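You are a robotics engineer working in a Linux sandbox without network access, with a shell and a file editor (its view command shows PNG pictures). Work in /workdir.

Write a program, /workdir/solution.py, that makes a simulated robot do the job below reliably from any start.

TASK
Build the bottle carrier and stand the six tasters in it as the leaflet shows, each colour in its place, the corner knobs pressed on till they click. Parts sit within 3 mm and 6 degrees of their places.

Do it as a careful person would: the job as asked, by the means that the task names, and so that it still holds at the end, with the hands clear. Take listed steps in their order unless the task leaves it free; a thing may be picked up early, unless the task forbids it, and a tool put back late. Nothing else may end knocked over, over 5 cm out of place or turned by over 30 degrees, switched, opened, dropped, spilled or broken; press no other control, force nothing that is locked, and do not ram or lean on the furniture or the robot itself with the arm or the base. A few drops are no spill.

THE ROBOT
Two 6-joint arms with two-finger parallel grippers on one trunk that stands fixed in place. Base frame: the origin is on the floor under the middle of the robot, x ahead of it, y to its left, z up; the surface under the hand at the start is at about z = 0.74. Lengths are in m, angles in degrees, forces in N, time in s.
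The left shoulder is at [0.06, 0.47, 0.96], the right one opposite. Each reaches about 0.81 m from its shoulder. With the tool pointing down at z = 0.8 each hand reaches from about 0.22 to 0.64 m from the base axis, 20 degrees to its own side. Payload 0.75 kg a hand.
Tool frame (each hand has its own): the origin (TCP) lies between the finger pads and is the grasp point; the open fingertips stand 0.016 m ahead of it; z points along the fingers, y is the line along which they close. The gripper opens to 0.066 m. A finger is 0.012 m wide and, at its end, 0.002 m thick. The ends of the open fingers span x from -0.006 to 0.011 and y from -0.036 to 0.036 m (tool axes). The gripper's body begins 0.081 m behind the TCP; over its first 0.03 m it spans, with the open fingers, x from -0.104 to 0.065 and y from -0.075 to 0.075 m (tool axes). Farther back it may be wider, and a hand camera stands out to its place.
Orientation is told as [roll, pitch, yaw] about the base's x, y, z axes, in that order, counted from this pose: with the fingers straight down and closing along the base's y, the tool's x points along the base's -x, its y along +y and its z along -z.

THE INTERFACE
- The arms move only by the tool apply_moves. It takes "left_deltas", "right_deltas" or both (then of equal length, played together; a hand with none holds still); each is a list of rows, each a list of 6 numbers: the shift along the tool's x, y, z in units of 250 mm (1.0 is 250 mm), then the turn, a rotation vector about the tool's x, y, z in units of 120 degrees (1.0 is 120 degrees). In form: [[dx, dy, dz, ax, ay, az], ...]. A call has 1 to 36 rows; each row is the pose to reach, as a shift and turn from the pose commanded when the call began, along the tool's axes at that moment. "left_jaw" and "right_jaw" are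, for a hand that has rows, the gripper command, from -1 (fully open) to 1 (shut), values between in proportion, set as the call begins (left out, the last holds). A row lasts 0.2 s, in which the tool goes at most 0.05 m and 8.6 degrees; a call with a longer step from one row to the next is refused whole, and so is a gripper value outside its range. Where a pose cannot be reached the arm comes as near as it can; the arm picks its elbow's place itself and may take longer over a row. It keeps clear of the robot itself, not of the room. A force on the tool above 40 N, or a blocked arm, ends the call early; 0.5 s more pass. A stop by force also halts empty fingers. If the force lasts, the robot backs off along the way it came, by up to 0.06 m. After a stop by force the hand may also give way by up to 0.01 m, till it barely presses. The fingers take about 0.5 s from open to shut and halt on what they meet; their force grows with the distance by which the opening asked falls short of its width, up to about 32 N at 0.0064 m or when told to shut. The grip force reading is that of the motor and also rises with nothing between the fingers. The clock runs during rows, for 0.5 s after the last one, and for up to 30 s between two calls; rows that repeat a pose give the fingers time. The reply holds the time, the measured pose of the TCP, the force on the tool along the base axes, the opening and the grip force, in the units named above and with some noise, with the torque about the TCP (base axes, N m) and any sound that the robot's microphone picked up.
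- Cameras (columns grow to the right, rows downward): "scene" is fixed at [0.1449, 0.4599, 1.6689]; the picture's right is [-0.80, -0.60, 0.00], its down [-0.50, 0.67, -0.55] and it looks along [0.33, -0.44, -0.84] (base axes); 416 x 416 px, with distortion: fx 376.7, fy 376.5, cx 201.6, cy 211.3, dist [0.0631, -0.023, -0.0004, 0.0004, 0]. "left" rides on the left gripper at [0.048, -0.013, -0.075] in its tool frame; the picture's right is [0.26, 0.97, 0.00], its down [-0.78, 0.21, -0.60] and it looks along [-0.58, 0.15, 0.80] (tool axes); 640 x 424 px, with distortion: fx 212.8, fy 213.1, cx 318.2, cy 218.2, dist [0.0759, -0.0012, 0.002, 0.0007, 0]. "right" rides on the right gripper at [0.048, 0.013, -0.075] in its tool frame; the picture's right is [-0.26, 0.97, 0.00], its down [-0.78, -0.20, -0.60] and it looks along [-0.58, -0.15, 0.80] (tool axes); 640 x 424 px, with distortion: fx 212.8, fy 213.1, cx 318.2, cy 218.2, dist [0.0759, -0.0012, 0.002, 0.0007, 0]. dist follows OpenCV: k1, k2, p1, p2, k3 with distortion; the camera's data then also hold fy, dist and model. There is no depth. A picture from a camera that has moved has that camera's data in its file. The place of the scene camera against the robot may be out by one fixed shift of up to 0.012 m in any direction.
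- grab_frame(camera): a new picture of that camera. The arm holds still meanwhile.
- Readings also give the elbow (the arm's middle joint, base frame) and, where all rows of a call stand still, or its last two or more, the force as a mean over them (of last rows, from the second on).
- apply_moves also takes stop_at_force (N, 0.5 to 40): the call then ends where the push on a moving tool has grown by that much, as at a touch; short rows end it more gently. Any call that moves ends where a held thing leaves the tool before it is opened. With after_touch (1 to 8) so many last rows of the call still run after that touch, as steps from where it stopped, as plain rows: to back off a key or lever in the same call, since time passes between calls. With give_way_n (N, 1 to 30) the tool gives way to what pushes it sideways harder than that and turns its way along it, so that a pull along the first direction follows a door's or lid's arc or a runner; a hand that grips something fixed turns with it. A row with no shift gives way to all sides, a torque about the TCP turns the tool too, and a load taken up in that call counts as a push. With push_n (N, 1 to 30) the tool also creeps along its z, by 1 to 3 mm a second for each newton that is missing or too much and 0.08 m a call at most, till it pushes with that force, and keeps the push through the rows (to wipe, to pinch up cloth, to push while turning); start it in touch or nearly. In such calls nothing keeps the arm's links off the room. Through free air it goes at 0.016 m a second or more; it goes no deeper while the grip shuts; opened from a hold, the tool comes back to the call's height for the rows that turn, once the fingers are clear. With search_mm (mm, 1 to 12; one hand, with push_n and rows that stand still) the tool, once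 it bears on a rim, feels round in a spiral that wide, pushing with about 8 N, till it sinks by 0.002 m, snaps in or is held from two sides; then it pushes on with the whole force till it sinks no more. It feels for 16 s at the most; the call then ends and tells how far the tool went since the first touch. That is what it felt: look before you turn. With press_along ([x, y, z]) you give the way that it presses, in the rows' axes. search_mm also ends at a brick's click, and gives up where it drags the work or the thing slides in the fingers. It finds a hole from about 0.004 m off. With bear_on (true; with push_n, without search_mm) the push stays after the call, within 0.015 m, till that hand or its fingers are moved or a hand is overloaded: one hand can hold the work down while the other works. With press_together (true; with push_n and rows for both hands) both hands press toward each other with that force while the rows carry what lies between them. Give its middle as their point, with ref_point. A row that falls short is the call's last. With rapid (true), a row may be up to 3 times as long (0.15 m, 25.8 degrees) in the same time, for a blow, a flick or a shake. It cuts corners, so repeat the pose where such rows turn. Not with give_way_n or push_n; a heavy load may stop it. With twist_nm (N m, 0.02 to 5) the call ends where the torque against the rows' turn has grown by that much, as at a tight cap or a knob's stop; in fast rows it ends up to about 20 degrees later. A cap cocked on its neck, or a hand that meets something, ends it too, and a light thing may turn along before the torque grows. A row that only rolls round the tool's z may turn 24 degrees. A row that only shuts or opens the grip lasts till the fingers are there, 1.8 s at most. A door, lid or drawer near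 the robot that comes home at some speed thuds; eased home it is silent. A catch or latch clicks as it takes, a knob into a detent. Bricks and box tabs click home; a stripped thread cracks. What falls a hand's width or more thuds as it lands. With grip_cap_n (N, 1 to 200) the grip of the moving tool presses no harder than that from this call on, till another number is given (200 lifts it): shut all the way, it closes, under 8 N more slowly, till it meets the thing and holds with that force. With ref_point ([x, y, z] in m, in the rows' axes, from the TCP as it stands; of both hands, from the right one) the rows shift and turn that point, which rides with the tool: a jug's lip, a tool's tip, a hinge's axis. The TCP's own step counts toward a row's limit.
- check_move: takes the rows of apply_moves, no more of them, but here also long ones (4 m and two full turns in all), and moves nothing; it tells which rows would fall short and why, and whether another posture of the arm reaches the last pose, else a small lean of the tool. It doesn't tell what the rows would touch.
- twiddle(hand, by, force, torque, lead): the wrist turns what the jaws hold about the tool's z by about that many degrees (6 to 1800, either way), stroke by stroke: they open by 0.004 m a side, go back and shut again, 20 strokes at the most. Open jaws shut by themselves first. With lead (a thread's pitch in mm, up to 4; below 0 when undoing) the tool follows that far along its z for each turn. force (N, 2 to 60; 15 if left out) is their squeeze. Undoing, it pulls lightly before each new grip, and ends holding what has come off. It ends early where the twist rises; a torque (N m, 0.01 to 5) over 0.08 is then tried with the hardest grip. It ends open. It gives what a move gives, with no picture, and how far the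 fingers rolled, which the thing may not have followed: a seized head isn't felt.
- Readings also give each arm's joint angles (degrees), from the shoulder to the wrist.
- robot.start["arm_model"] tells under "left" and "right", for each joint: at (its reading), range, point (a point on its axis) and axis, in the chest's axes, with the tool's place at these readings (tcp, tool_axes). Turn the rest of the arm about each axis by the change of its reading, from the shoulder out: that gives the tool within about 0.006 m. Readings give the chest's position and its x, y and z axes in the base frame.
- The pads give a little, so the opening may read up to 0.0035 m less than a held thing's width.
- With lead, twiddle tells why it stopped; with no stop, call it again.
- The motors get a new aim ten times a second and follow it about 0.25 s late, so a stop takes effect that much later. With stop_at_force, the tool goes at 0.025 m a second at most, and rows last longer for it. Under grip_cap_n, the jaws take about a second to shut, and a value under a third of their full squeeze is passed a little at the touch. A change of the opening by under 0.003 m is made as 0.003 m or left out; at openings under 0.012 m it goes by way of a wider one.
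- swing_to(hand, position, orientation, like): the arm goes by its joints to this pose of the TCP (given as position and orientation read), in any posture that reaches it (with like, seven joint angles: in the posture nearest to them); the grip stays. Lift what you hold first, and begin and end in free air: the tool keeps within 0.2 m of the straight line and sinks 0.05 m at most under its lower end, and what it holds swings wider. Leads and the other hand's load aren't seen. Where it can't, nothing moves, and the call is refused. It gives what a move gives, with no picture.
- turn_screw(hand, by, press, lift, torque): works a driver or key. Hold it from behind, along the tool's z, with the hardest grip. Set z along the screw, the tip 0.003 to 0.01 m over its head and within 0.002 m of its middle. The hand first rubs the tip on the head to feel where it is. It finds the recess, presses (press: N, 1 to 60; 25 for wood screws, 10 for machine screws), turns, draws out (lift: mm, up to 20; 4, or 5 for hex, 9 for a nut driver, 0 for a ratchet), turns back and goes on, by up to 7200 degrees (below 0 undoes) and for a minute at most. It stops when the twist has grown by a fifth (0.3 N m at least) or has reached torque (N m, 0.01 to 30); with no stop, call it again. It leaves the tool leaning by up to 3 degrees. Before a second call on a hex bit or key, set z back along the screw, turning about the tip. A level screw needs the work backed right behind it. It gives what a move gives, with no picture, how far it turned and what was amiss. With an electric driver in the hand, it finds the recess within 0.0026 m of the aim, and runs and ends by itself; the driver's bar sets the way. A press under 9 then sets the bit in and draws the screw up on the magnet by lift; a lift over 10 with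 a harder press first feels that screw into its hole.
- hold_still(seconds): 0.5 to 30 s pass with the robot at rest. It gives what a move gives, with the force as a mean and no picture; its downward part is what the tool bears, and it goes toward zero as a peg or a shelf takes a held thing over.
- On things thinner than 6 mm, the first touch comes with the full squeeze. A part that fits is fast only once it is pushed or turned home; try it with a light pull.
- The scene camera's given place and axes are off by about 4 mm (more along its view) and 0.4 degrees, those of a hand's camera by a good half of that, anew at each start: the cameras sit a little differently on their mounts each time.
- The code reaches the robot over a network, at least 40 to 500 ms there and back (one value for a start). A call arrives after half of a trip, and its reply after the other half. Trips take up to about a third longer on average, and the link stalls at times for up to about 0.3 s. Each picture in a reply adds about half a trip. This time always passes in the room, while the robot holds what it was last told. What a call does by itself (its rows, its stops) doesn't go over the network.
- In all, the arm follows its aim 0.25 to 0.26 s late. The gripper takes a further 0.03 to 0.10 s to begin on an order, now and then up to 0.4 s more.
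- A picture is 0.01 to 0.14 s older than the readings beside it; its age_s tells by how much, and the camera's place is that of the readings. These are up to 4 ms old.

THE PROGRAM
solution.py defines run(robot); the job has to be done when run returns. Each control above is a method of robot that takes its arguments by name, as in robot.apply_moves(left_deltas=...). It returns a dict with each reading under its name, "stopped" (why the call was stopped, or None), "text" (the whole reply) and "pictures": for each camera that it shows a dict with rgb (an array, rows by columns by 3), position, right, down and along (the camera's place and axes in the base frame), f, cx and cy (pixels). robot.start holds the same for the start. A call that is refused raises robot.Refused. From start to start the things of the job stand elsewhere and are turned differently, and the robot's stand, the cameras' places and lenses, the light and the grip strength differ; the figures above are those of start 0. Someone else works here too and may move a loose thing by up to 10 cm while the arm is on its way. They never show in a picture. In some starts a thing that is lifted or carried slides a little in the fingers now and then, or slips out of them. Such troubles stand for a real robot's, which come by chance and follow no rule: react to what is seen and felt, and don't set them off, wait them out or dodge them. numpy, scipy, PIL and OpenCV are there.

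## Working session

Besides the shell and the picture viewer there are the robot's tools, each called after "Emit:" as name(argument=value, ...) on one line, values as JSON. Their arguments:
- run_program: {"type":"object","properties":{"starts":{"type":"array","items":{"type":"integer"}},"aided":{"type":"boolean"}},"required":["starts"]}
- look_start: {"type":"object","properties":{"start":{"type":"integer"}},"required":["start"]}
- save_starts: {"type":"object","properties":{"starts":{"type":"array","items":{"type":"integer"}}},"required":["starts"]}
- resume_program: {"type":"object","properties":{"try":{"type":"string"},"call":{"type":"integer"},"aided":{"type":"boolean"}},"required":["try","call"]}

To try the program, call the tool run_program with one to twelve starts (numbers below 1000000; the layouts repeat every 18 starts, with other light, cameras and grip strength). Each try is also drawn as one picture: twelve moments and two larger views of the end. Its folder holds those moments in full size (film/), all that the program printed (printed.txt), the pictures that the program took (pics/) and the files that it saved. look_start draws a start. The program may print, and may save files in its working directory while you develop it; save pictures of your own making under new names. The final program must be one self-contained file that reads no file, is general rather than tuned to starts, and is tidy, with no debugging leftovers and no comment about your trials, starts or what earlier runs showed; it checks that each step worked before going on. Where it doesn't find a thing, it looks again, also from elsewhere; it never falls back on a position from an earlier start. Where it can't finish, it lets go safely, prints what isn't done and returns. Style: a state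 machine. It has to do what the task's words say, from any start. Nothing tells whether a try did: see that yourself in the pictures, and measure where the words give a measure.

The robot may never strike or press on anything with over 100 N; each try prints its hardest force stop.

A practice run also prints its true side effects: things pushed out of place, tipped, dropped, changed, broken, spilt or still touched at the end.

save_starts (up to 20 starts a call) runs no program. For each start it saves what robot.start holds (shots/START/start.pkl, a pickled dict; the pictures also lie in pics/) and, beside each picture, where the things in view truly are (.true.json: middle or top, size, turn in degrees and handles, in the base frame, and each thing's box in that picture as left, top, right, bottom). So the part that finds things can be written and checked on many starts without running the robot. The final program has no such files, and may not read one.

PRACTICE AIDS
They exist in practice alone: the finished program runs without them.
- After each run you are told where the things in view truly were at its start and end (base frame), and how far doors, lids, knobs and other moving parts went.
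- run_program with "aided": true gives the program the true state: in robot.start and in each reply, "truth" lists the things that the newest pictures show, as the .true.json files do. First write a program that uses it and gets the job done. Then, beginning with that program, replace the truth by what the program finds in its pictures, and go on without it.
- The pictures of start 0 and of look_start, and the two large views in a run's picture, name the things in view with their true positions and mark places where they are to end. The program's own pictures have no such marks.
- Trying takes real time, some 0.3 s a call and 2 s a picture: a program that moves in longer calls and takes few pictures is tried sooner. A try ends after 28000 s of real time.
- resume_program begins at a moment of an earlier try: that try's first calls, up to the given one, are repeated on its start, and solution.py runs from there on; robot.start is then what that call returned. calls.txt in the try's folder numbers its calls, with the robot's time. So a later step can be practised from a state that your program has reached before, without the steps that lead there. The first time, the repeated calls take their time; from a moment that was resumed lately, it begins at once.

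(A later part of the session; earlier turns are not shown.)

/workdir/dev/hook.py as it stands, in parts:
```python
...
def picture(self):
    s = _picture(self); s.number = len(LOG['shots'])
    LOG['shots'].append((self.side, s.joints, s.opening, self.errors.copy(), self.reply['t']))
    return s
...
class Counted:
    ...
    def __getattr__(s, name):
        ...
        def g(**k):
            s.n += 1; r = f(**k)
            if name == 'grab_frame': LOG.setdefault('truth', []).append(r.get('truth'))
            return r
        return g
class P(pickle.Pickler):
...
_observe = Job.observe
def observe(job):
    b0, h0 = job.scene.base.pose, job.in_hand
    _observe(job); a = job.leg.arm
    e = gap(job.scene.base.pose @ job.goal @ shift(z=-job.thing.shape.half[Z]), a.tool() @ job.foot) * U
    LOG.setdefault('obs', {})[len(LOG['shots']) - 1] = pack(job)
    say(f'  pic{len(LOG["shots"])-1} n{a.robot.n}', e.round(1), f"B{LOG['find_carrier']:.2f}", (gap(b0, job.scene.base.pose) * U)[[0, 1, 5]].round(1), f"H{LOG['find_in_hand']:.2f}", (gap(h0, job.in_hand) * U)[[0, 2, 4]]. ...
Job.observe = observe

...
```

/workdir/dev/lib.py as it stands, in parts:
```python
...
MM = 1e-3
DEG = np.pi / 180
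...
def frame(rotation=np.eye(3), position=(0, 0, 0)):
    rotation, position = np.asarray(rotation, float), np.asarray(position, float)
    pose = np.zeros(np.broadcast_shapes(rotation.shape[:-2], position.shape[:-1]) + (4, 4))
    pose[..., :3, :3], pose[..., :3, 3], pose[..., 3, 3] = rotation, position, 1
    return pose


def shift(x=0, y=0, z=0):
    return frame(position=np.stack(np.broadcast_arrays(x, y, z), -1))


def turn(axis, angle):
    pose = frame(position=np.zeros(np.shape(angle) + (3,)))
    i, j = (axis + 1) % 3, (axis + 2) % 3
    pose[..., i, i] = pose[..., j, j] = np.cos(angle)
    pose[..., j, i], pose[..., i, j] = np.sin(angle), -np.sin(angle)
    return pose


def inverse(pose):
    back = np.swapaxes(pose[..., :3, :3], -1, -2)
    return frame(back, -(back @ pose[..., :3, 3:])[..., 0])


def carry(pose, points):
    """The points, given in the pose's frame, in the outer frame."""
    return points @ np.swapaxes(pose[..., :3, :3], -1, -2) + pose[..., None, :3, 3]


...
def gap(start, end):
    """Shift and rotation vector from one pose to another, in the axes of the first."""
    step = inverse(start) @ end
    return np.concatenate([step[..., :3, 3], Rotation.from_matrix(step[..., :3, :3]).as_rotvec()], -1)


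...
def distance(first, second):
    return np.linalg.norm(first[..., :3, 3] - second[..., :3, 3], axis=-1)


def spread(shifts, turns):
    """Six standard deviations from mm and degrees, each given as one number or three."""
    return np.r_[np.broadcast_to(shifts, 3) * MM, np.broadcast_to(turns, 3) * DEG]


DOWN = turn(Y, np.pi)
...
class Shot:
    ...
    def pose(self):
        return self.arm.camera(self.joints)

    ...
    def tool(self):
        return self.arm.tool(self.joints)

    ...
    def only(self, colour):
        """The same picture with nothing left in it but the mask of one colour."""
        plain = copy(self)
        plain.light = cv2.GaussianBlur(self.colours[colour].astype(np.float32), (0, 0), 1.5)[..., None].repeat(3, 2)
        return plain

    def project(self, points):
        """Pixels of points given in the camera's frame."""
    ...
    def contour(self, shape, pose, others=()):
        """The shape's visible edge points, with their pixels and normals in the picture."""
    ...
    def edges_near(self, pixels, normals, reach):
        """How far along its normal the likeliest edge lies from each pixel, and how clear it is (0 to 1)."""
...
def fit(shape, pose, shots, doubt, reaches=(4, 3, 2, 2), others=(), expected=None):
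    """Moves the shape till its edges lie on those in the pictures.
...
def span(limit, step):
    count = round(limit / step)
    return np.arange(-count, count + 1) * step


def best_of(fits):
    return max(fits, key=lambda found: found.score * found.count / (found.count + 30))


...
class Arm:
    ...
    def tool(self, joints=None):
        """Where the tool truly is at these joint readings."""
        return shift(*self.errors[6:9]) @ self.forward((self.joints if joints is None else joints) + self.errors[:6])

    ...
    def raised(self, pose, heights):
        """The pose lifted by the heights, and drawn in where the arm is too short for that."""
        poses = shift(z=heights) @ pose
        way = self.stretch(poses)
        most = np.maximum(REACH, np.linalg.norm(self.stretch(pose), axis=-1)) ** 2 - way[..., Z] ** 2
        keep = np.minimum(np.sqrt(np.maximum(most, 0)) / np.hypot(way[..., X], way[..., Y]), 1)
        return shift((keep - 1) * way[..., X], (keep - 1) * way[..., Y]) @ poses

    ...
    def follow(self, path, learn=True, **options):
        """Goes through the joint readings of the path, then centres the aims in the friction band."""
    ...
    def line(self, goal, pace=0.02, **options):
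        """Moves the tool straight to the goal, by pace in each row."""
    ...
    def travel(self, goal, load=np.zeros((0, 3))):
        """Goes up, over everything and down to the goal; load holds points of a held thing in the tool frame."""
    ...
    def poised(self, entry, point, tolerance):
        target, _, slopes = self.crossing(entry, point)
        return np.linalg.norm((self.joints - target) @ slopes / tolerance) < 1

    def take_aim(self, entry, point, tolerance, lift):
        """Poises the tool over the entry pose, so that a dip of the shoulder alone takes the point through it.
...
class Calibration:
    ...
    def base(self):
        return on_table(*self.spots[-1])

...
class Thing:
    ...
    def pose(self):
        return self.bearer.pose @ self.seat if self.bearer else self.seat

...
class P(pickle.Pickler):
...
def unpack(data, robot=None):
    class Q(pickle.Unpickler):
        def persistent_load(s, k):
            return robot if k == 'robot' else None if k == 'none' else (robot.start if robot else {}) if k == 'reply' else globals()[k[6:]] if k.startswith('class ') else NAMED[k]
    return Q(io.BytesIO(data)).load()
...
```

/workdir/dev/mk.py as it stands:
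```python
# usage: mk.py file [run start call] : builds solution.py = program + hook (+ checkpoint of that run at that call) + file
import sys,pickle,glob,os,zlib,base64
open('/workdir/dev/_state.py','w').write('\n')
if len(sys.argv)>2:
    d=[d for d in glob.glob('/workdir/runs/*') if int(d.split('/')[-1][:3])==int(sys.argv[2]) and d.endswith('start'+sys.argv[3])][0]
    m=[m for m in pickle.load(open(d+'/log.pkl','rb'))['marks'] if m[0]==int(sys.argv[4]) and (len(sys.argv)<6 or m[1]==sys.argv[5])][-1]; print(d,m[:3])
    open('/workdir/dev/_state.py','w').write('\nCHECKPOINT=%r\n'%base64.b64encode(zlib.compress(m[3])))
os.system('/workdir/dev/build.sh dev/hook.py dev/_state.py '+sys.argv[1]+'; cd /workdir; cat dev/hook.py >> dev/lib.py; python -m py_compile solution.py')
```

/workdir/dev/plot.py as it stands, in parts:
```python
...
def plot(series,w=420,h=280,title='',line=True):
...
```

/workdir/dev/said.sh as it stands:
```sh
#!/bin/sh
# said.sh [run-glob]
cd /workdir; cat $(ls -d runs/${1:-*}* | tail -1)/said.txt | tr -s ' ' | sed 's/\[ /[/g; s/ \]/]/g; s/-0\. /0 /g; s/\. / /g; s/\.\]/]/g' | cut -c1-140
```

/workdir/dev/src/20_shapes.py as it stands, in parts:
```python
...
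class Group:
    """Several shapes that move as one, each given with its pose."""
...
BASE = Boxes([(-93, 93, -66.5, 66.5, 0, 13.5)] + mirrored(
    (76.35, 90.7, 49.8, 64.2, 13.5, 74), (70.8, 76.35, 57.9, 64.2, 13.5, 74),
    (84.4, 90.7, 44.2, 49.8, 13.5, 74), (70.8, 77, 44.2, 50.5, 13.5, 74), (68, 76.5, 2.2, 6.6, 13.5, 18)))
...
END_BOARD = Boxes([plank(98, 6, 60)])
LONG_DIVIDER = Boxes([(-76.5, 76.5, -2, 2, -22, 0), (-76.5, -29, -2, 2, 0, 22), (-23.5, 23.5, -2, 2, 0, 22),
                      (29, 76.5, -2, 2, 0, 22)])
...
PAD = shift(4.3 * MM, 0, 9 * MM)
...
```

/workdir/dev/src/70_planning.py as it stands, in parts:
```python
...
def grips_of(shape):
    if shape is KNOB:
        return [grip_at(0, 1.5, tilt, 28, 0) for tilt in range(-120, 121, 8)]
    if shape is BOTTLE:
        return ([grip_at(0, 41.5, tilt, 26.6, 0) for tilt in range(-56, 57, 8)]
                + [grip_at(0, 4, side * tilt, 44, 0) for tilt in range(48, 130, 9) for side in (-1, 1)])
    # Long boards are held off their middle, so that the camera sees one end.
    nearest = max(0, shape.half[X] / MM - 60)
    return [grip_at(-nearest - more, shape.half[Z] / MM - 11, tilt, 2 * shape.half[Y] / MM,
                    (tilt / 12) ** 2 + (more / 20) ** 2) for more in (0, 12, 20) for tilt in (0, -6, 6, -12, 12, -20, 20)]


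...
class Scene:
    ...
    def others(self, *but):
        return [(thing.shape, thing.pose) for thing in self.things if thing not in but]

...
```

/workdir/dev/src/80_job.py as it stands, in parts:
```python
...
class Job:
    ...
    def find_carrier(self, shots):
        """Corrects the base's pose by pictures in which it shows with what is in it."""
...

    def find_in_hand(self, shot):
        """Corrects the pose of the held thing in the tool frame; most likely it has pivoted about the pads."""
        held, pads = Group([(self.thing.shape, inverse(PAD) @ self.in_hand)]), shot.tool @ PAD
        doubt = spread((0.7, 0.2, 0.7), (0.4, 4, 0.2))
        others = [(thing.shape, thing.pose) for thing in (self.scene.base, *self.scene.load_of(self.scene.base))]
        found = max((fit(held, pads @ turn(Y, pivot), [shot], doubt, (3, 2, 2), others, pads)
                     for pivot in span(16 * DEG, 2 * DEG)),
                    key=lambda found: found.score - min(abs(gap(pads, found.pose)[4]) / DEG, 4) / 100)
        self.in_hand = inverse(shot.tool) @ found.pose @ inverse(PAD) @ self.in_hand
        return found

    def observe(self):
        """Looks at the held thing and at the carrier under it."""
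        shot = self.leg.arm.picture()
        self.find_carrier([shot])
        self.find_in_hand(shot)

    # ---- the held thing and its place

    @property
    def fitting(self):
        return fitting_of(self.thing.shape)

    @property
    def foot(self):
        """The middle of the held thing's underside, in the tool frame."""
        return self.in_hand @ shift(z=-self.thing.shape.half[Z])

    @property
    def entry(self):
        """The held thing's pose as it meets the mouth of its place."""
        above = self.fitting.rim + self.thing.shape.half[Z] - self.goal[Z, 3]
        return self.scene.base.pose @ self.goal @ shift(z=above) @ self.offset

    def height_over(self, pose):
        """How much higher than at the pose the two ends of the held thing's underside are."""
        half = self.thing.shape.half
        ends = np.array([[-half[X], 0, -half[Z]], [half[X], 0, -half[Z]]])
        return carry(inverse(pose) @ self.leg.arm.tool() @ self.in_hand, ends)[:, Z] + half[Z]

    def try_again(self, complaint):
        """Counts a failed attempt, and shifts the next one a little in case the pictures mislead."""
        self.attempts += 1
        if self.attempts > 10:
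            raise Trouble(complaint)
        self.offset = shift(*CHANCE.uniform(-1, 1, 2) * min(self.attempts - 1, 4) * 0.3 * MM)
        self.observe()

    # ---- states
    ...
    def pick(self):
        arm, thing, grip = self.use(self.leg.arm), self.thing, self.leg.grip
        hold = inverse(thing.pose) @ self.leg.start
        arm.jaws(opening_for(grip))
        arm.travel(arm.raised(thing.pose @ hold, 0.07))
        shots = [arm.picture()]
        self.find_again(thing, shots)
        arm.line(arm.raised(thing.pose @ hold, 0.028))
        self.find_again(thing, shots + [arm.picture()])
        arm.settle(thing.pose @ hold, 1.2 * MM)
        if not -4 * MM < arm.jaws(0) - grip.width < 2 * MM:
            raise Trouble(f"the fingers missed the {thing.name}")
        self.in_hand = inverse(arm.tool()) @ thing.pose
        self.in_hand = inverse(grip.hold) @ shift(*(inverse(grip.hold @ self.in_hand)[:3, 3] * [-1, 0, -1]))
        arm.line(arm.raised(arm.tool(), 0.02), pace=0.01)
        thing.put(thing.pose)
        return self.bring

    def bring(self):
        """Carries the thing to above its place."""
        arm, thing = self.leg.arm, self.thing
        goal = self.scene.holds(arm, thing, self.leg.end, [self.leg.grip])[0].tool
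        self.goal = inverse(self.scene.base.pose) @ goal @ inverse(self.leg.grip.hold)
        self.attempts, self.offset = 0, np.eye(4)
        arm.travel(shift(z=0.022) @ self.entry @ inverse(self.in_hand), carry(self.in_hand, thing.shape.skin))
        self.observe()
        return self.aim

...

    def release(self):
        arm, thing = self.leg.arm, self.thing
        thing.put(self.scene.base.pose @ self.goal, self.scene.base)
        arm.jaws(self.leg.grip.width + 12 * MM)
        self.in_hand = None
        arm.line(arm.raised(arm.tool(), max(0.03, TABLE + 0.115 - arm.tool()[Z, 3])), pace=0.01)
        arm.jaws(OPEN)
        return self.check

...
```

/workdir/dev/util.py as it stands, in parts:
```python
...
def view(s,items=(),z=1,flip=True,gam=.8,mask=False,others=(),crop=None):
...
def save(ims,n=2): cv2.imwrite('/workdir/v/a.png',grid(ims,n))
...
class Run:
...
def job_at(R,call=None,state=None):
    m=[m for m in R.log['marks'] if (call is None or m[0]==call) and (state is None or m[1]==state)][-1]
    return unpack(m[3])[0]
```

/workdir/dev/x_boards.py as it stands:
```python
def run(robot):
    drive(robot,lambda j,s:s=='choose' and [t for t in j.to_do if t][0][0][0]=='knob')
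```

```bash
cd /workdir/dev && cat > t_hand.py <<'E'
from util import *
def true_z(R,i,p):
    T=R.log['truth'][i]; T=T['things'] if isinstance(T,dict) else T
    t=min(T,key=lambda t:np.linalg.norm(p-t['centre'])); return t
def est(shape,s,h,others,y=.15):
    nominal=inverse(PAD)@h; g=gap(np.eye(4),nominal)
    # anchor out of plane
    p=np.arctan2(-nominal[0,2],-nominal[2,2]); flat=shift(nominal[0,3],0,nominal[2,3])@turn(Y,p)@DOWN
    held=Group([(shape,flat)]); pads=s.tool@PAD; out=[]
    for sl in (0,5):
      for pv in span(12*DEG,3*DEG):
        f=fit(held,pads@shift(z=sl*MM)@turn(Y,pv),[s],spread((3,y,5),(.3,6,.15)),(4,3,2,2),others,pads); out.append(f)
    f=max(out,key=lambda f:f.score)
    return f,inverse(s.tool)@f.pose@flat
for n,idx in ((25,range(2,12)),(24,[2,3,4,5,6,7,12,13,14,15,16])):
    R=Run(n,0)
    for i in idx:
        j=unpack(R.log['obs'][i]); s=R[i]; B=[(BASE,j.scene.base.pose)]
        f,h=est(j.thing.shape,s,j.in_hand,B); P=s.tool@h; t=true_z(R,i,P[:3,3])
        sd=np.sqrt(np.diag(np.linalg.inv(f.information+np.diag(spread((3,.15,5),(.3,6,.15))**-2))))*U
        print(n,i,f'{f.score:.2f}',(gap(inverse(j.leg.grip.hold),h)*U).round(1),f"dz {(t['centre'][2]-P[2,3])*1e3:.1f} tilt {np.arccos(P[2,2])/DEG:.1f}/{t['tilt']}",sd.round(1)[[0,2,4]])
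E
python t_hand.py; python - <<'E'
from util import *
R=Run(25,0); ims=[]
for i in (2,3):
    j=unpack(R.log['obs'][i]); s=R[i]; ims.append(view(s,[(END_BOARD,s.tool@j.in_hand)],z=3,gam=.6)[400:1272,650:1150])
R=Run(24,0)
for i in (2,3):
    j=unpack(R.log['obs'][i]); s=R[i]; ims.append(view(s,[(END_BOARD,s.tool@j.in_hand)],z=3,gam=.6)[400:1272,650:1150])
save(ims,4)
E
```

```text
25 2 0.91 [ 0.7 -0.  -5.3  0.1 -2.  -0. ] dz -0.2 tilt 1.8/0 [0.1 0.9 0.3]
25 3 0.95 [-0.1  0.  -6.6  0.2  0.5  0.1] dz 1.7 tilt 1.1/2 [0.1 0.9 0.4]
25 4 0.89 [  4.5   0.   -5.3   0.1 -11.7   0. ] dz 1.6 tilt 10.7/11 [0.2 1.  0.7]
25 5 0.96 [  4.7   0.   -4.6   0.2 -12.2   0. ] dz 0.2 tilt 13.8/13 [0.2 1.  0.6]
25 6 0.85 [  4.2   0.   -3.9  -0.  -12.1  -0. ] dz -0.2 tilt 1.3/1 [0.2 1.2 0.6]
25 7 0.82 [  4.2   0.   -4.5  -0.  -12.   -0. ] dz 0.1 tilt 1.4/1 [0.2 1.2 0.6]
25 8 0.83 [  4.1   0.   -5.8  -0.  -12.2   0. ] dz 1.1 tilt 0.8/1 [0.2 1.  0.7]
25 9 0.69 [  5.3   0.   -0.7  -0.  -14.   -0. ] dz -3.1 tilt 2.1/0 [0.2 1.7 2.2]
25 10 0.88 [  5.    0.1  -3.5   0.  -15.4  -0. ] dz -0.6 tilt 1.4/2 [0.2 1.2 0.8]
25 11 0.84 [  5.9   0.1  -3.6   0.1 -16.3  -0. ] dz 0.1 tilt 1.3/1 [0.3 1.7 2.4]
24 2 0.90 [ 0.2  0.  -0.   0.1  0.6  0. ] dz 1.0 tilt 0.8/0 [0.1 0.9 0.3]
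24 3 0.92 [ 0.4  0.   0.5  0.1 -0.3  0. ] dz 1.4 tilt 0.6/1 [0.1 0.8 0.2]
24 4 0.91 [ 0.4  0.   0.5  0.1 -0.4  0. ] dz 0.5 tilt 1.4/1 [0.1 0.8 0.2]
24 5 0.89 [ 0.3  0.   0.4  0.1 -0.3  0. ] dz 1.0 tilt 1.0/1 [0.1 0.8 0.3]
24 6 0.88 [-0.2  0.1 -0.5  0.2  1.6  0. ] dz 2.1 tilt 2.0/0 [0.1 0.9 0.2]
24 7 0.82 [-0.6  0.   0.6  0.1  1.2  0. ] dz 1.2 tilt 0.3/1 [0.2 1.  1. ]
24 12 0.94 [ 0.1  0.  -0.4  0.1  0.1  0. ] dz 1.4 tilt 0.4/0 [0.1 0.8 0.2]
24 13 0.92 [ 0.1  0.  -0.3  0.1  0.1  0. ] dz 0.7 tilt 1.2/1 [0.1 0.8 0.2]
24 14 0.89 [ 0.1 -0.1 -0.  -0.   0.5  0. ] dz 0.4 tilt 1.0/1 [0.1 0.8 0.3]
24 15 0.88 [-0.2  0.  -0.9  0.1  0.9  0. ] dz 1.4 tilt 0.4/0 [0.1 0.9 0.4]
24 16 0.75 [-1.3  0.1 -1.5  0.2  2.1  0. ] dz 1.8 tilt 1.1/1 [0.1 0.9 0.7]
```

View /workdir/v/a.png

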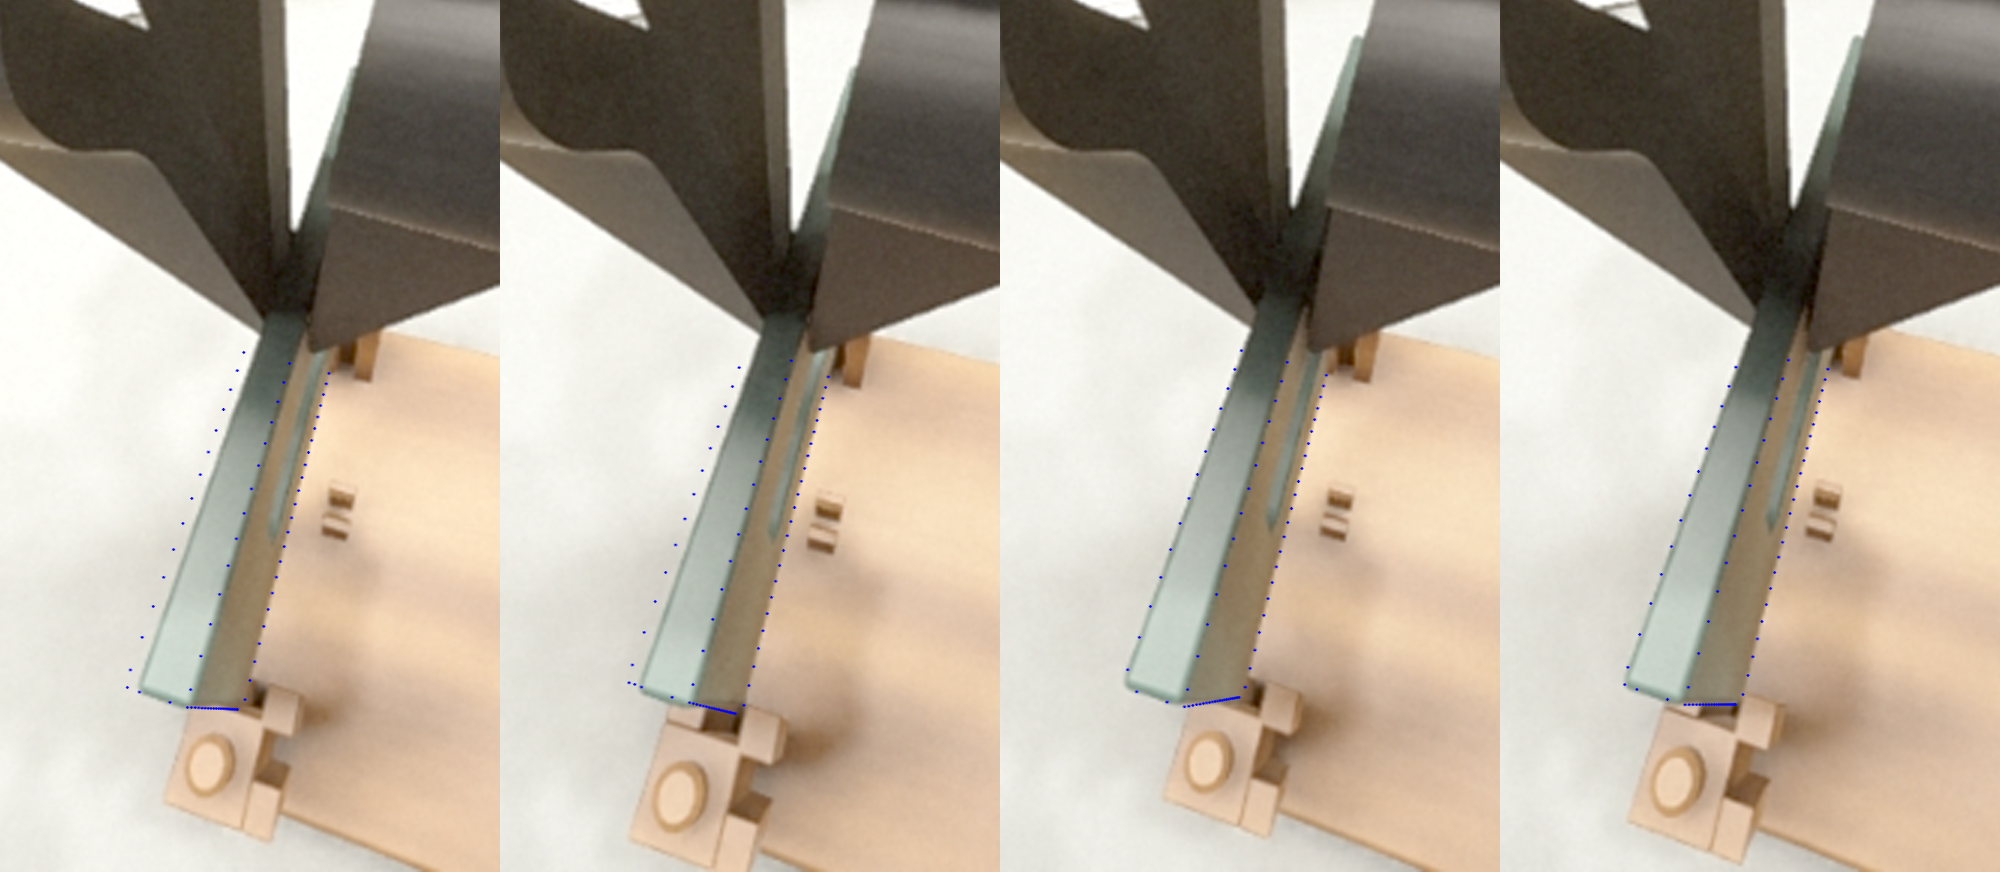

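```bash
cd /workdir
python - <<'E'
p='dev/src/60_finding.py'; s=open(p).read()
s+='''

def between_pads(pose):
    """The nearest pose, in the tool frame, in which a thing's middle plane is that of the fingers."""
    return shift(pose[X, 3], 0, pose[Z, 3]) @ turn(Y, np.arctan2(-pose[X, Z], -pose[Z, Z])) @ DOWN


def fit_held(shape, in_hand, shot, others, margin):
    """The held thing, in the tool frame. It counts as having slid or pivoted where that fits better by the margin."""
    pads = shot.tool @ PAD
    held = Group([(shape, inverse(PAD) @ between_pads(in_hand))])
    doubt = spread((3, 0.15, 5), (0.3, 6, 0.15)) if isinstance(shape, Boxes) else spread((3, 0.4, 5), (2, 6, 0.01))
    still = fit(held, pads, [shot], np.minimum(doubt, spread(0.1, 0.05)), (2,), others)
    moved = best_of(fit(held, shift(z=-slide) @ pads @ turn(Y, pivot), [shot], doubt, (4, 3, 2, 2), others, pads)
                    for slide, pivot in product((0, 5 * MM, 10 * MM), span(15 * DEG, 3 * DEG)))
    if moved.score < still.score + margin:
        return still._replace(pose=in_hand)
    return moved._replace(pose=inverse(shot.tool) @ moved.pose @ held.members[0][1])
'''
open(p,'w').write(s)
p='dev/src/70_planning.py'; s=open(p).read()
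s=s.replace("shape.half[Z] / MM - 11, tilt","shape.half[Z] / MM - 13.5, tilt")
open(p,'w').write(s)
p='dev/src/80_job.py'; s=open(p).read()
a=s.index('    def find_in_hand'); b=s.index('    # ---- the held thing and its place')
s=s[:a]+'''    def find_in_hand(self, shot, margin):
        found = fit_held(self.thing.shape, self.in_hand, shot, self.scene.others(self.thing), margin)
        self.in_hand = found.pose
        return found

    def observe(self, margin=0.12):
        """Looks at the held thing and at the carrier under it; tells whether the thing has moved in the fingers."""
        shot, before = self.leg.arm.picture(), self.in_hand
        self.find_carrier([shot])
        return self.find_in_hand(shot, margin).pose is not before

'''+s[b:]
s=s.replace('''        self.in_hand = inverse(arm.tool()) @ thing.pose
        self.in_hand = inverse(grip.hold) @ shift(*(inverse(grip.hold @ self.in_hand)[:3, 3] * [-1, 0, -1]))
''','''        self.in_hand = between_pads(inverse(arm.tool()) @ thing.pose @ hold @ inverse(grip.hold))
''')
a=s.index('        arm.travel(shift(z=0.022) @ self.entry'); b=s.index('    def release(self)')
s=s[:a]+'''        arm.travel(self.inspection, carry(self.in_hand, thing.shape.skin))
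        return self.inspect

    def inspect(self):
        """Measures how the thing sits in the fingers."""
        arm = self.leg.arm
        if distance(arm.tool(), self.inspection) > 6 * MM:
            arm.line(shift(z=self.inspection[Z, 3] - arm.tool()[Z, 3]) @ arm.tool(), learn=False)
            arm.line(self.inspection)
        self.observe(-1)
        return self.aim

    def aim(self):
        arm, fitting = self.leg.arm, self.fitting
        for _ in range(4):
            arm.take_aim(self.entry @ inverse(self.in_hand), self.foot, fitting.tolerance, fitting.lift)
            if self.observe():
                return self.try_again(f"the {self.thing.name} keeps moving in the fingers")
            if arm.poised(self.entry @ inverse(self.in_hand), self.foot, 1.7 * fitting.tolerance):
                break
        return self.dip

    def dip(self):
        """Sets the thing into the mouth of its place; lifts it again if it sits up on the rim."""
        arm = self.leg.arm
        before = arm.joints
        arm.dip(self.height_over(self.entry).mean() + 10 * MM, self.foot)
        self.observe()
        if self.height_over(self.entry).max() < -3 * MM:
            return self.lower
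        arm.follow([before], learn=False)
        return self.try_again(f"the {self.thing.name} doesn't enter its place")

    def lower(self):
        """Lets the thing down till it stands on its seat; eases it up and down again where it catches."""
        arm = self.leg.arm
        for _ in range(4):
            goal = self.scene.base.pose @ self.goal
            for beyond in (1.5 * MM, 3.5 * MM):
                arm.line(shift(z=-beyond) @ goal @ inverse(self.in_hand), pace=0.004, learn=False)
                if self.height_over(goal).mean() < 0.3 * MM:
                    break
            self.observe(0.2)
            if self.height_over(goal).mean() < 2 * MM:
                break
            arm.line(shift(z=self.height_over(goal).mean() + 6 * MM) @ goal @ inverse(self.in_hand), learn=False)
            self.observe(0.2)
        return self.release

'''+s[b:]
s=s.replace('''* 0.3 * MM)
        self.observe()
''','''* 0.3 * MM)
        return self.inspect
''')
s=s.replace('''    def height_over(self''','''    @property
    def inspection(self):
        """A tool pose near the entry at which the held thing shows against the plain floor of the base."""
        aside = -0.022 if isinstance(self.thing.shape, Boxes) else 0
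        return self.leg.arm.raised(self.entry @ shift(aside) @ inverse(self.in_hand), self.fitting.lift + 8 * MM)

    def height_over(self''')
open(p,'w').write(s)
p='dev/hook.py'; s=open(p).read()
s=s.replace("def observe(job):","def observe(job, *m):").replace("    _observe(job); a","    r = _observe(job, *m); a").replace("Job.observe = observe","    return r\nJob.observe = observe")
s=s.replace("(gap(h0, job.in_hand) * U)[[0, 2, 4]].round(1)","(gap(h0, job.in_hand) * U)[[0, 2, 4]].round(1) if r else ''")
open(p,'w').write(s)
E
python dev/mk.py dev/x_boards.py 19 0 100 choose
```

```text
/workdir/runs/019_start0 (100, 'choose', 42)
```

Emit:
resume_program(try="runs/019_start0", call=100, aided=true)

```text
start 0: the program ran to its end; ended at 982 s after 298 calls; force stops 0; side effects: none; picture: runs/026_start0/film.png
truly, at the start (base frame, m): carrier base middle [0.419, 0.043, 0.782], turned 22.0 degrees; side slat middle [0.332, 0.337, 0.765], turned -90.0 degrees; side slat middle [0.368, 0.337, 0.765], turned -90.0 degrees; side slat middle [0.404, 0.337, 0.765], turned -90.0 degrees; side slat middle [0.44, 0.337, 0.765], turned -90.0 degrees; long divider middle [0.476, 0.337, 0.772], turned -90.0 degrees; short divider middle [0.512, 0.336, 0.772], turned -90.0 degrees; short divider middle [0.548, 0.336, 0.772], turned -90.0 degrees; end board middle [0.584, 0.336, 0.78], turned -90.0 degrees; end board middle [0.62, 0.336, 0.78], turned -90.0 degrees; berry taster bottle middle [0.625, -0.239, 0.788], turned 167.0 degrees; ginger taster bottle middle [0.465, -0.302, 0.798], turned 130.0 degrees; lime taster bottle middle [0.544, -0.379, 0.798], turned 40.0 degrees; lime taster bottle middle [0.425, -0.23, 0.798], turned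 -108.0 degrees; ginger taster bottle middle [0.621, -0.387, 0.788], turned -149.0 degrees; berry taster bottle middle [0.286, -0.166, 0.788], turned 64.0 degrees
truly, at the end (base frame, m): carrier base middle [0.359, 0.044, 0.782], turned 60.0 degrees; side slat middle [0.405, 0.016, 0.769], turned -120.0 degrees; side slat middle [0.312, 0.07, 0.769], turned -120.0 degrees; side slat middle [0.406, 0.016, 0.799], turned -120.0 degrees; side slat middle [0.312, 0.071, 0.799], turned -120.0 degrees; long divider middle [0.359, 0.043, 0.776], turned -120.0 degrees; short divider middle [0.372, 0.066, 0.776], turned -31.0 degrees; short divider middle [0.346, 0.02, 0.776], turned 150.0 degrees; end board middle [0.4, 0.113, 0.784], turned -30.0 degrees; end board middle [0.318, -0.026, 0.784], turned 150.0 degrees; berry taster bottle middle [0.625, -0.239, 0.788], turned 167.0 degrees; ginger taster bottle middle [0.465, -0.302, 0.798], turned 130.0 degrees; lime taster bottle middle [0.544, -0.379, 0.798], turned 40.0 degrees; lime taster bottle middle [0.425, -0.23, 0.798], turned -108.0 degrees; ginger taster bottle middle [0.621, -0.387, 0.788], turned -149.0 degrees; berry taster bottle middle [0.286, -0.166, 0.788], turned 64.0 degrees
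```

```bash
cd /workdir; dev/said.sh | grep -v 'choose\|bring\|release\|aim\|dip\|lower\|check\|inspect' | head -130
```

```text
[100 pick end board pic0]
 find_again pic0 0.97 99 [-0.7 0.1 -0.9 0.2 0.3 -0.3]
 find_again pic1 0.92 224 [0.3 0.2 -0.2 0.1 -0.1 -0.1]
 pic2 n111 [-19.3 -0.2 83.8 -0.1 -0.5 0.1] B0.92 [-0.3 -0.3 0] H0.93 [0.4 0.1 -0.4] F -0.8 T dz1 t0
 pic3 n113 [4.4 -0.6 74.8 -0.5 -2.1 -0.1] B0.93 [0.1 -0.2 -0] H0.94 [0.4 0.5 -0.9] F -1.5 T dz1 t1
 pic4 n116 [-22.6 1 81.5 -0.1 0.8 -0.1] B0.93 [-0.1 0.1 0] H0.94 [-0.3 -0.4 0.9] F -1.1 T dz1 t1
 pic5 n118 [5.1 -1.2 76.3 -0.4 -2.8 -0.1] B0.93 [0 0.1 -0] H0.93 [0.4 0.4 -1] F -0.5 T dz0 t2
 pic6 n121 [-22 -0.2 81 -0.2 0.9 0] B0.92 [-0.1 -0.3 0] H0.92 [-0.4 -0.4 1] F -0.4 T dz1 t1
 pic7 n128 [4.2 -1.3 75.9 -0.4 -2.5 0.1] B0.93 [0.3 0.1 -0] H0.95 [0.4 0.4 -0.9] F -0.7 T dz1 t1
 pic8 n131 [-21.6 0.5 81.7 -0.2 0.8 0.2] B0.93 [-0.2 0 0] H0.93 [-0.4 -0.4 1] F 0.0 T dz1 t1
 pic9 n135 [5.7 -0.7 75.7 -0.3 -2.7 0.1] B0.95 [0 0.1 -0] H0.92 [0.4 0.5 -1.1] F 0.1 T dz1 t1
 pic10 n138 [-22.6 0.9 81.4 0 0.8 0.2] B0.94 [0 -0.1 0] H0.93 [-0.4 -0.5 1.1] F -0.4 T dz1 t1
 pic11 n144 [4 -0.7 76.7 -0.5 -2.5 -0.1] B0.94 [0.1 -0.1 -0] H0.93 [0.4 0.5 -1] F -0.5 T dz1 t1
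 pic12 n147 [-23.2 -2.2 81.3 0 0.8 -0.1] B0.93 [-0.3 0 0] H0.94 [-0.4 -0.4 0.9] F -1.0 T dz1 t1
 pic13 n152 [4.6 -2.2 74.4 -0.5 -1.3 0] B0.94 [0.3 -0.1 -0] H0.89 [-0.3 -3.9 0.4] F -1.7 T dz1 t1
 pic14 n155 [-22.9 0.5 81.5 0 -0.4 0.1] B0.94 [0 0 0] H0.94 [0.2 0.2 -0.5] F -1.8 T dz1 t0
 pic15 n162 [4.1 -1 75.5 -0.4 -1.6 -0.1] B0.95 [0.1 0.2 -0] H0.96 F -0.5 T dz1 t1
 pic16 n164 [-0.6 0.4 50.9 0.3 1 -0.5] B0.92 [-0.3 -0.7 0.4] H0.86 F -1.0 T dz1 t1
 pic17 n166 [0.4 -0.2 -0.9 0.2 0 -0.2] B0.85 [-0.2 -0.3 0] H0.57 F -0.8 T dz1 t0
 find_again pic18 0.97 121 [-0.7 0.2 0 -0.2 -0.3 -0.2]
[171 pick end board pic19]
 find_again pic19 0.97 98 [0.4 0 -0.6 0.2 0 -0.1]
 find_again pic20 0.92 216 [-0.1 0 0.2 -0.4 -0.1 0.1]
 pic21 n184 [-24 0.2 81.8 0.2 0 0] B0.90 [0.3 -0.2 -0.1] H0.93 [-0.1 0.1 -0] F -2.0 T dz1 t0
 pic22 n188 [1.7 -1.3 70.2 -0.6 -0.7 -0.1] B0.87 [-0.2 0.3 0] H0.91 F -0.5 T dz1 t1
 pic23 n190 [-0.4 0.6 57.5 0.3 0.3 -0.2] B0.88 [-0.1 0 0] H0.86 F -0.3 T dz1 t1
 pic24 n194 [-22.8 -0.9 82.5 -0.2 0.7 -0.2] B0.91 [0.3 -0.3 -0] H0.93 [-0.3 0 0.9] F -0.5 T dz0 t1
 pic25 n198 [2 -1.3 71.6 -0.6 -1 -0.1] B0.91 [0 0.2 0] H0.95 F -0.3 T dz0 t1
 pic26 n200 [-1 0.7 55.8 0.5 0.6 0.2] B0.89 [-0.3 -0.6 -0.4] H0.94 F 0.5 T dz1 t1
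 pic27 n202 [-0.2 -0.4 -0.7 -0.2 0.2 -0.2] B0.85 [0 -0.1 -0] H0.51 F 1.5 T dz1 t0
 find_again pic28 0.95 119 [-0.5 -0.3 0 -0.3 -0.1 -0.2]
[207 pick slat pic29]
 find_again pic29 0.85 164 [0.1 -0.1 0.9 0 -0.3 -0.1]
 find_again pic30 0.85 296 [-0.1 -0.1 -0.6 0.1 -0.1 0]
 pic31 n220 [-21.9 -1.3 81 -0.5 -0.2 -0.2] B0.83 [0 -0.2 -0] H0.96 [0 1.3 -0.5] F -1.2 T dz0 t1
 pic32 n228 [1 2.9 72.5 1.1 -0.4 0.1] B0.92 [0.1 0 -0.1] H0.98 F -0.5 T dz1 t1
 pic33 n230 [-0.5 -0.6 51.9 -0.7 0.3 -0.1] B0.88 [-0.3 -1.2 0.1] H0.91 F -0.5 T dz0 t1
 pic34 n232 [0.1 0.7 0.1 -0.1 0 -0.1] B0.82 [0.2 -0.2 0.1] H0.84 F 2.9 T dz0 t0
 find_again pic35 1.00 112 [0.9 0.1 -1.4 -1.1 -0.4 -0.1]
[237 pick slat pic36]
 find_again pic36 0.92 148 [-0.3 1.3 0.1 -0.1 0 -0]
 find_again pic37 0.87 296 [0 -0.1 -0.1 0 0 -0]
 pic38 n250 [-21.1 0.7 80.7 0 -0.5 0.2] B0.86 [-0.2 -0.4 -0.1] H0.89 [0.4 0.5 -0.2] F -1.1 T dz1 t0
 pic39 n258 [1.9 3.7 75.9 2 -0.9 -0.1] B0.87 [0.3 0.2 0.2] H0.87 F 0.1 T dz0 t2
 pic40 n260 [-0.1 -1.5 54.7 -0.6 0.4 0.1] B0.80 [-0.9 -0.1 -0.2] H0.80 F 0.4 T dz1 t1
 pic41 n263 [1.2 -0.4 0.9 -0.2 -0.2 0.1] B0.76 [-0.4 0 -0.1] H0.60 F 6.6 T dz1 t0
 find_again pic42 0.99 116 [-0.3 0.2 -1.7 -1.6 -0.1 0.1]
[268 pick slat pic43]
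 find_again pic43 0.79 165 [-0.3 0 0.3 0.3 -0.4 -0.1]
 find_again pic44 0.84 296 [0 -0.1 -0.3 0 -0.1 -0]
 pic45 n280 [-22.6 -0.4 53.3 -0.4 0.7 0.1] B0.80 [-0.2 -0.1 0.1] H1.00 [0.4 0.1 0.6] F -0.7 T dz1 t1
 pic46 n283 [0.8 3.3 44.7 1.5 -0.5 0.2] B0.80 [0.1 0.1 -0.1] H1.00 F -1.1 T dz1 t2
 pic47 n285 [-0.1 -0.8 21.7 -0.3 0.3 -0.1] B0.83 [-0.2 -0.5 0.2] H0.83 F 0.1 T dz1 t0
 pic48 n287 [0.1 0 -0.3 0.2 -0.1 -0.2] B0.79 [0 -0.1 0.1] H0.69 F 4.0 T dz1 t0
 find_again pic49 0.98 170 [0.1 0 -0.7 -1.5 0.5 0.1]
[292 pick slat pic50]
 find_again pic50 0.78 148 [0.1 -0.5 -0.1 0.1 -0.1 -0.1]
 find_again pic51 0.83 296 [-0.1 0 -0.3 -0.1 0 -0]
 pic52 n303 [-22.6 0 51.3 0.1 -0.3 0.2] B0.78 [-0.1 -0.4 -0.2] H0.94 [-0.2 0.2 -0.3] F -1.1 T dz0 t1
 pic53 n307 [1.3 3 43.6 1.8 -0.9 -0] B0.75 [0.1 0.3 0.2] H0.95 F -1.1 T dz1 t2
 pic54 n309 [-1.3 -0.9 25.8 -0.3 0.8 -0] B0.76 [-0.1 -0.3 -0.1] H0.93 [-0.6 0.5 0.7] F 0.6 T dz-0 t4
 pic55 n311 [-0.3 0.6 -0.1 0.1 0.2 0.1] B0.67 [-0.2 0.1 0.1] H0.78 F 2.1 T dz0 t0
 find_again pic56 0.99 179 [-0.9 0.2 -0.6 -0.7 -0.2 -0]
[316 pick long divider pic57]
 find_again pic57 0.66 213 [0.7 0.2 0.6 1.1 -0.1 -0.1]
 find_again pic58 0.77 521 [-0.5 2.3 -0.1 -2.1 0 0]
 pic59 n328 [-23.5 -1.5 77.9 0 1 -0.3] B0.76 [-0.2 -0.1 0.1] H0.86 [0 -4 0.8] F -2.3 T dz4 t1
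 pic60 n339 [1.8 4.4 76.3 1.5 -0.6 0] B0.81 [0.2 0 -0] H0.81 F -0.4 T dz4 t2
 pic61 n341 [-1.5 -3.4 49.3 -1.4 0.4 -0] B0.82 [-0.2 0.1 0.1] H0.74 F -1.6 T dz4 t2
 pic62 n343 [0.6 0.4 -1.5 -0.2 -0.2 0.3] B0.75 [-0.2 -0.3 -0.4] H0.77 F -1.7 T dz4 t0
 find_again pic63 0.62 215 [-0.6 0.5 -0.9 -0.7 -0.5 -0.1]
[348 pick short divider pic64]
 find_again pic64 0.82 148 [0.3 0.9 -0.6 -0.4 0.6 0.2]
 find_again pic65 0.89 307 [0.2 -0.1 -0.2 0.2 0.3 -0]
 pic66 n359 [-22.4 -1.8 81.1 0 0.3 -0] B0.78 [0.3 0.2 -0] H0.89 [-0.2 -0.8 0.2] F -1.0 T dz1 t0
 pic67 n364 [3.7 -1.3 74 -0.8 -1.4 0.2] B0.69 [-0.2 0.3 -0] H0.92 F 0.0 T dz1 t2
 pic68 n366 [-1.1 0.9 51.6 0.3 1 0.2] B0.64 [0 -0.6 0] H0.78 F -0.1 T dz1 t1
 pic69 n368 [-0.3 0.1 -0.4 -0.3 -0.1 -0.2] B0.64 [0 0.2 0] H0.60 F 1.8 T dz1 t0
 find_again pic70 0.74 165 [-0.3 -0.2 0.4 -0.4 -0.6 -0.5]
[373 pick short divider pic71]
 find_again pic71 0.92 183 [0.1 -0.3 0 0.1 0.3 0.4]
 find_again pic72 0.93 325 [-0.1 -0.2 -0.4 0 0.2 -0]
 pic73 n385 [-20.8 -0.8 83.6 0.2 -0.3 0.4] B0.84 [0.5 -0.6 -0] H0.98 [0.2 -0.2 -0.5] F -1.5 T dz1 t0
 pic74 n389 [-1.8 0.9 68.1 0.3 0.8 0] B0.77 [0 0.4 -0] H0.70 F -3.3 T dz0 t1
 pic75 n391 [2.2 -1 49.1 -0.3 -0.9 0] B0.76 [-0.2 -0.2 -0.1] H0.84 [0 -1.9 -0.3] F -2.0 T dz4 t1
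 pic76 n393 [-0.3 0.5 -1.1 0.2 -0.2 0.1] B0.66 [0.2 0.1 -0.1] H0.88 F -1.1 T dz3 t0
 find_again pic77 0.79 166 [0 0.3 0.1 -0.1 0.2 0]
```

```bash
cd /workdir/dev; python - <<'E'
from util import *
R=Run(26,0); ims=[]; print(R.log['marks'][-1][:3])
j=job_at(R,328) if 0 else unpack(R.log['obs'][59])
h=between_pads(inverse(j.leg.grip.hold))
s=R[59]; ims.append(view(s,[(LONG_DIVIDER,s.tool@h)],z=3,gam=.6)[400:1272,650:1150])
s=R[58]; jj=[unpack(m[3])[0] for m in R.log['marks'] if m[1]=='bring'][6]; ims.append(view(s,[(LONG_DIVIDER,jj.thing.pose)],z=3,gam=.6)[400:1272,650:1150])
j=job_at(R); s=R[77]; ims.append(view(s,[(t.shape,t.pose) for t in j.scene.things if t.bearer is j.scene.base or t is j.scene.base],z=2.5,gam=.7,others=j.scene.others())[188:,350:1350])
save([np.hstack(ims)],1)
E
```

```text
(398, 'choose', 78)
```

View /workdir/v/a.png

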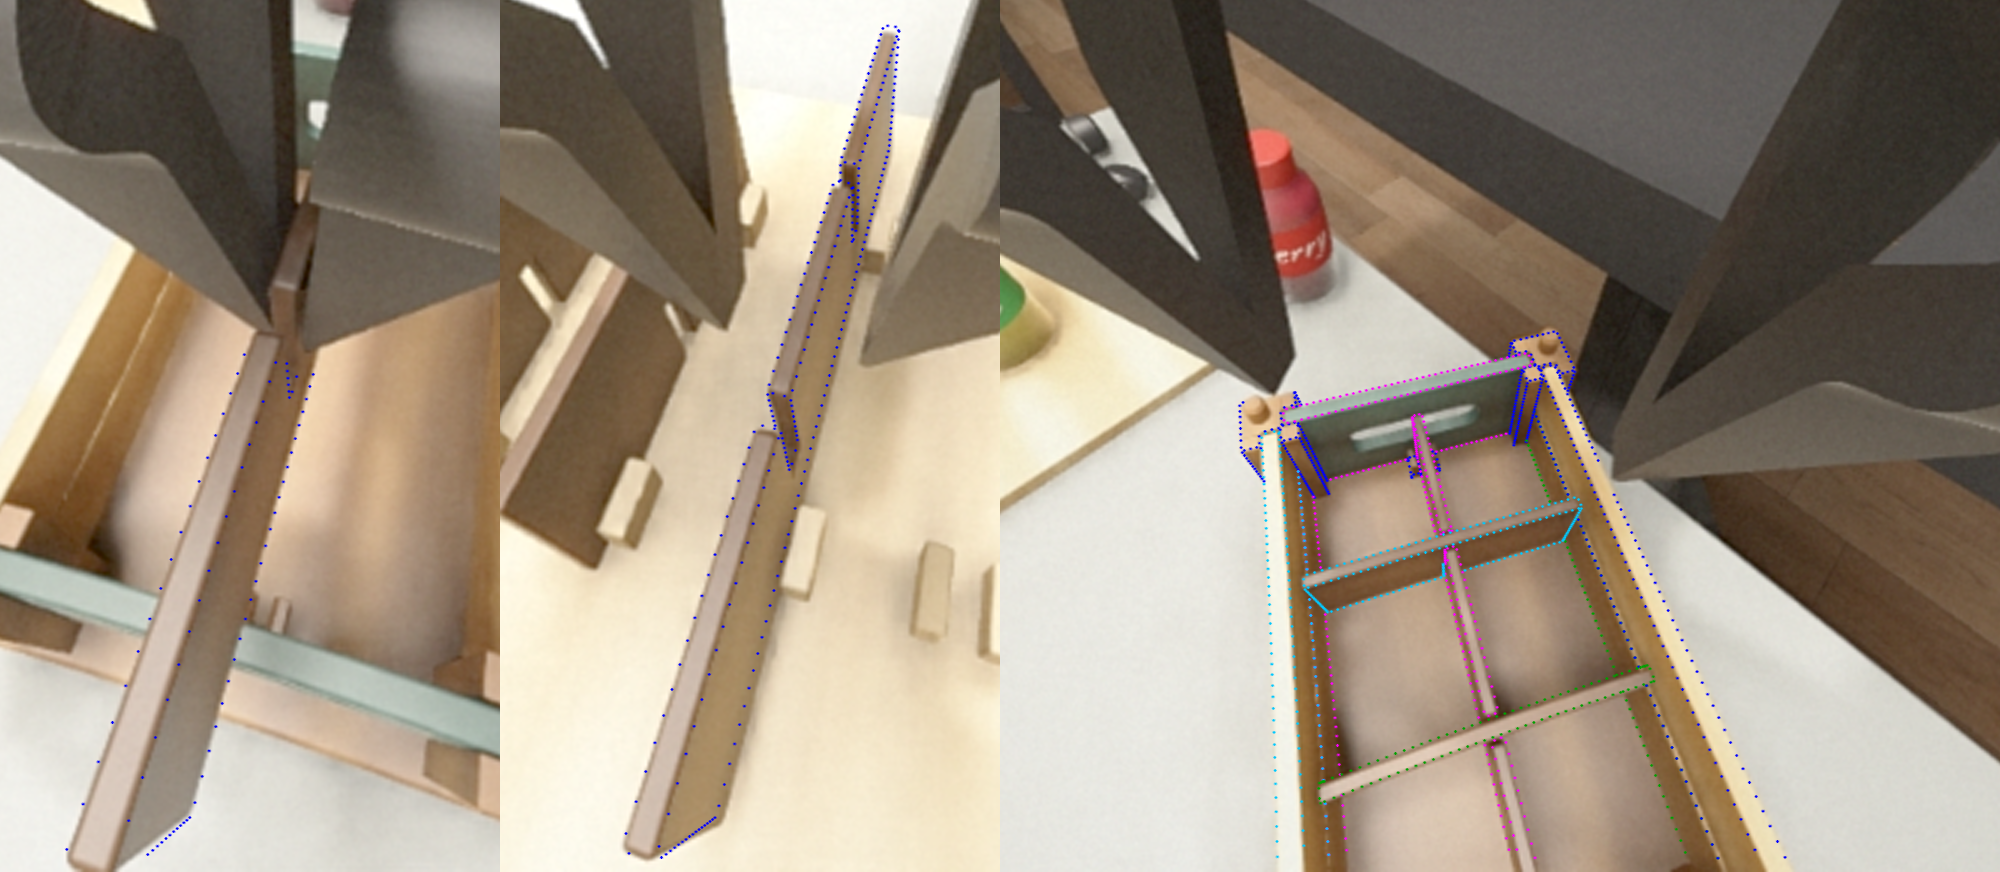

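```bash
cd /workdir/dev && cat > t_bevel.py <<'E'
from util import *
R=Run(26,0); M=R.log['marks']; ims=[]
for m in M:
    if m[1]!='bring': continue
    j=unpack(m[3])[0]; i=m[2]; s=R[i]; sh=j.thing.shape; P=s.tool@j.in_hand
    pts,px,n=s.contour(sh,P); off,c=s.edges_near(px,n,3)
    d=((s.project(carry(inverse(s.pose)@P,pts+[0,MM,0]))-px)*n).sum(1); o=f'{j.thing.name:14s}'
    for nm,sel in (('top-',(pts[:,2]>sh.half[2]-1e-5)&(pts[:,1]<-sh.half[1]+1e-5)),('top+',(pts[:,2]>sh.half[2]-1e-5)&(pts[:,1]>sh.half[1]-1e-5)),('bot',(pts[:,2]<-sh.half[2]+1e-5))):
        sel&=(c>.3)&(abs(d)>.5); o+=f' {nm} n{sel.sum()} y{np.sign(pts[sel,1].mean()):+.0f} {np.median(off[sel]/d[sel]):+.2f}'
    print(o)
    q=s.project(carry(inverse(s.pose)@P,np.c_[np.full(200,-sh.half[0]+.02),np.linspace(-8,6,200)*MM,np.full(200,sh.half[2])]))
    pr=cv2.remap(s.light,q[None].astype(np.float32),None,cv2.INTER_CUBIC)[0].mean(1)
    ims.append(plot([(np.linspace(-8,6,200),pr)],title=j.thing.name,w=400,h=200))
save(ims,3)
E
python t_bevel.py
```

```text
end board      top- n14 y-1 -0.08 top+ n14 y+1 -0.05 bot n24 y-1 +0.15
end board      top- n13 y-1 -0.01 top+ n13 y+1 +0.01 bot n23 y-1 -0.09
slat           top- n17 y-1 +0.27 top+ n18 y+1 +0.19 bot n23 y-1 +0.20
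slat           top- n17 y-1 +0.39 top+ n18 y+1 +0.01 bot n23 y-1 +0.16
slat           top- n17 y-1 +0.24 top+ n18 y+1 +0.17 bot n22 y-1 +0.04
slat           top- n17 y-1 +0.27 top+ n18 y+1 -0.05 bot n23 y-1 +0.16
long divider   top- n17 y-1 +0.56 top+ n18 y+1 -0.14 bot n25 y-1 +0.05
short divider  top- n6 y-1 -0.16 top+ n6 y+1 -0.23 bot n13 y-1 +0.05
short divider  top- n6 y-1 +0.35 top+ n6 y+1 -0.11 bot n13 y-1 +0.07
```

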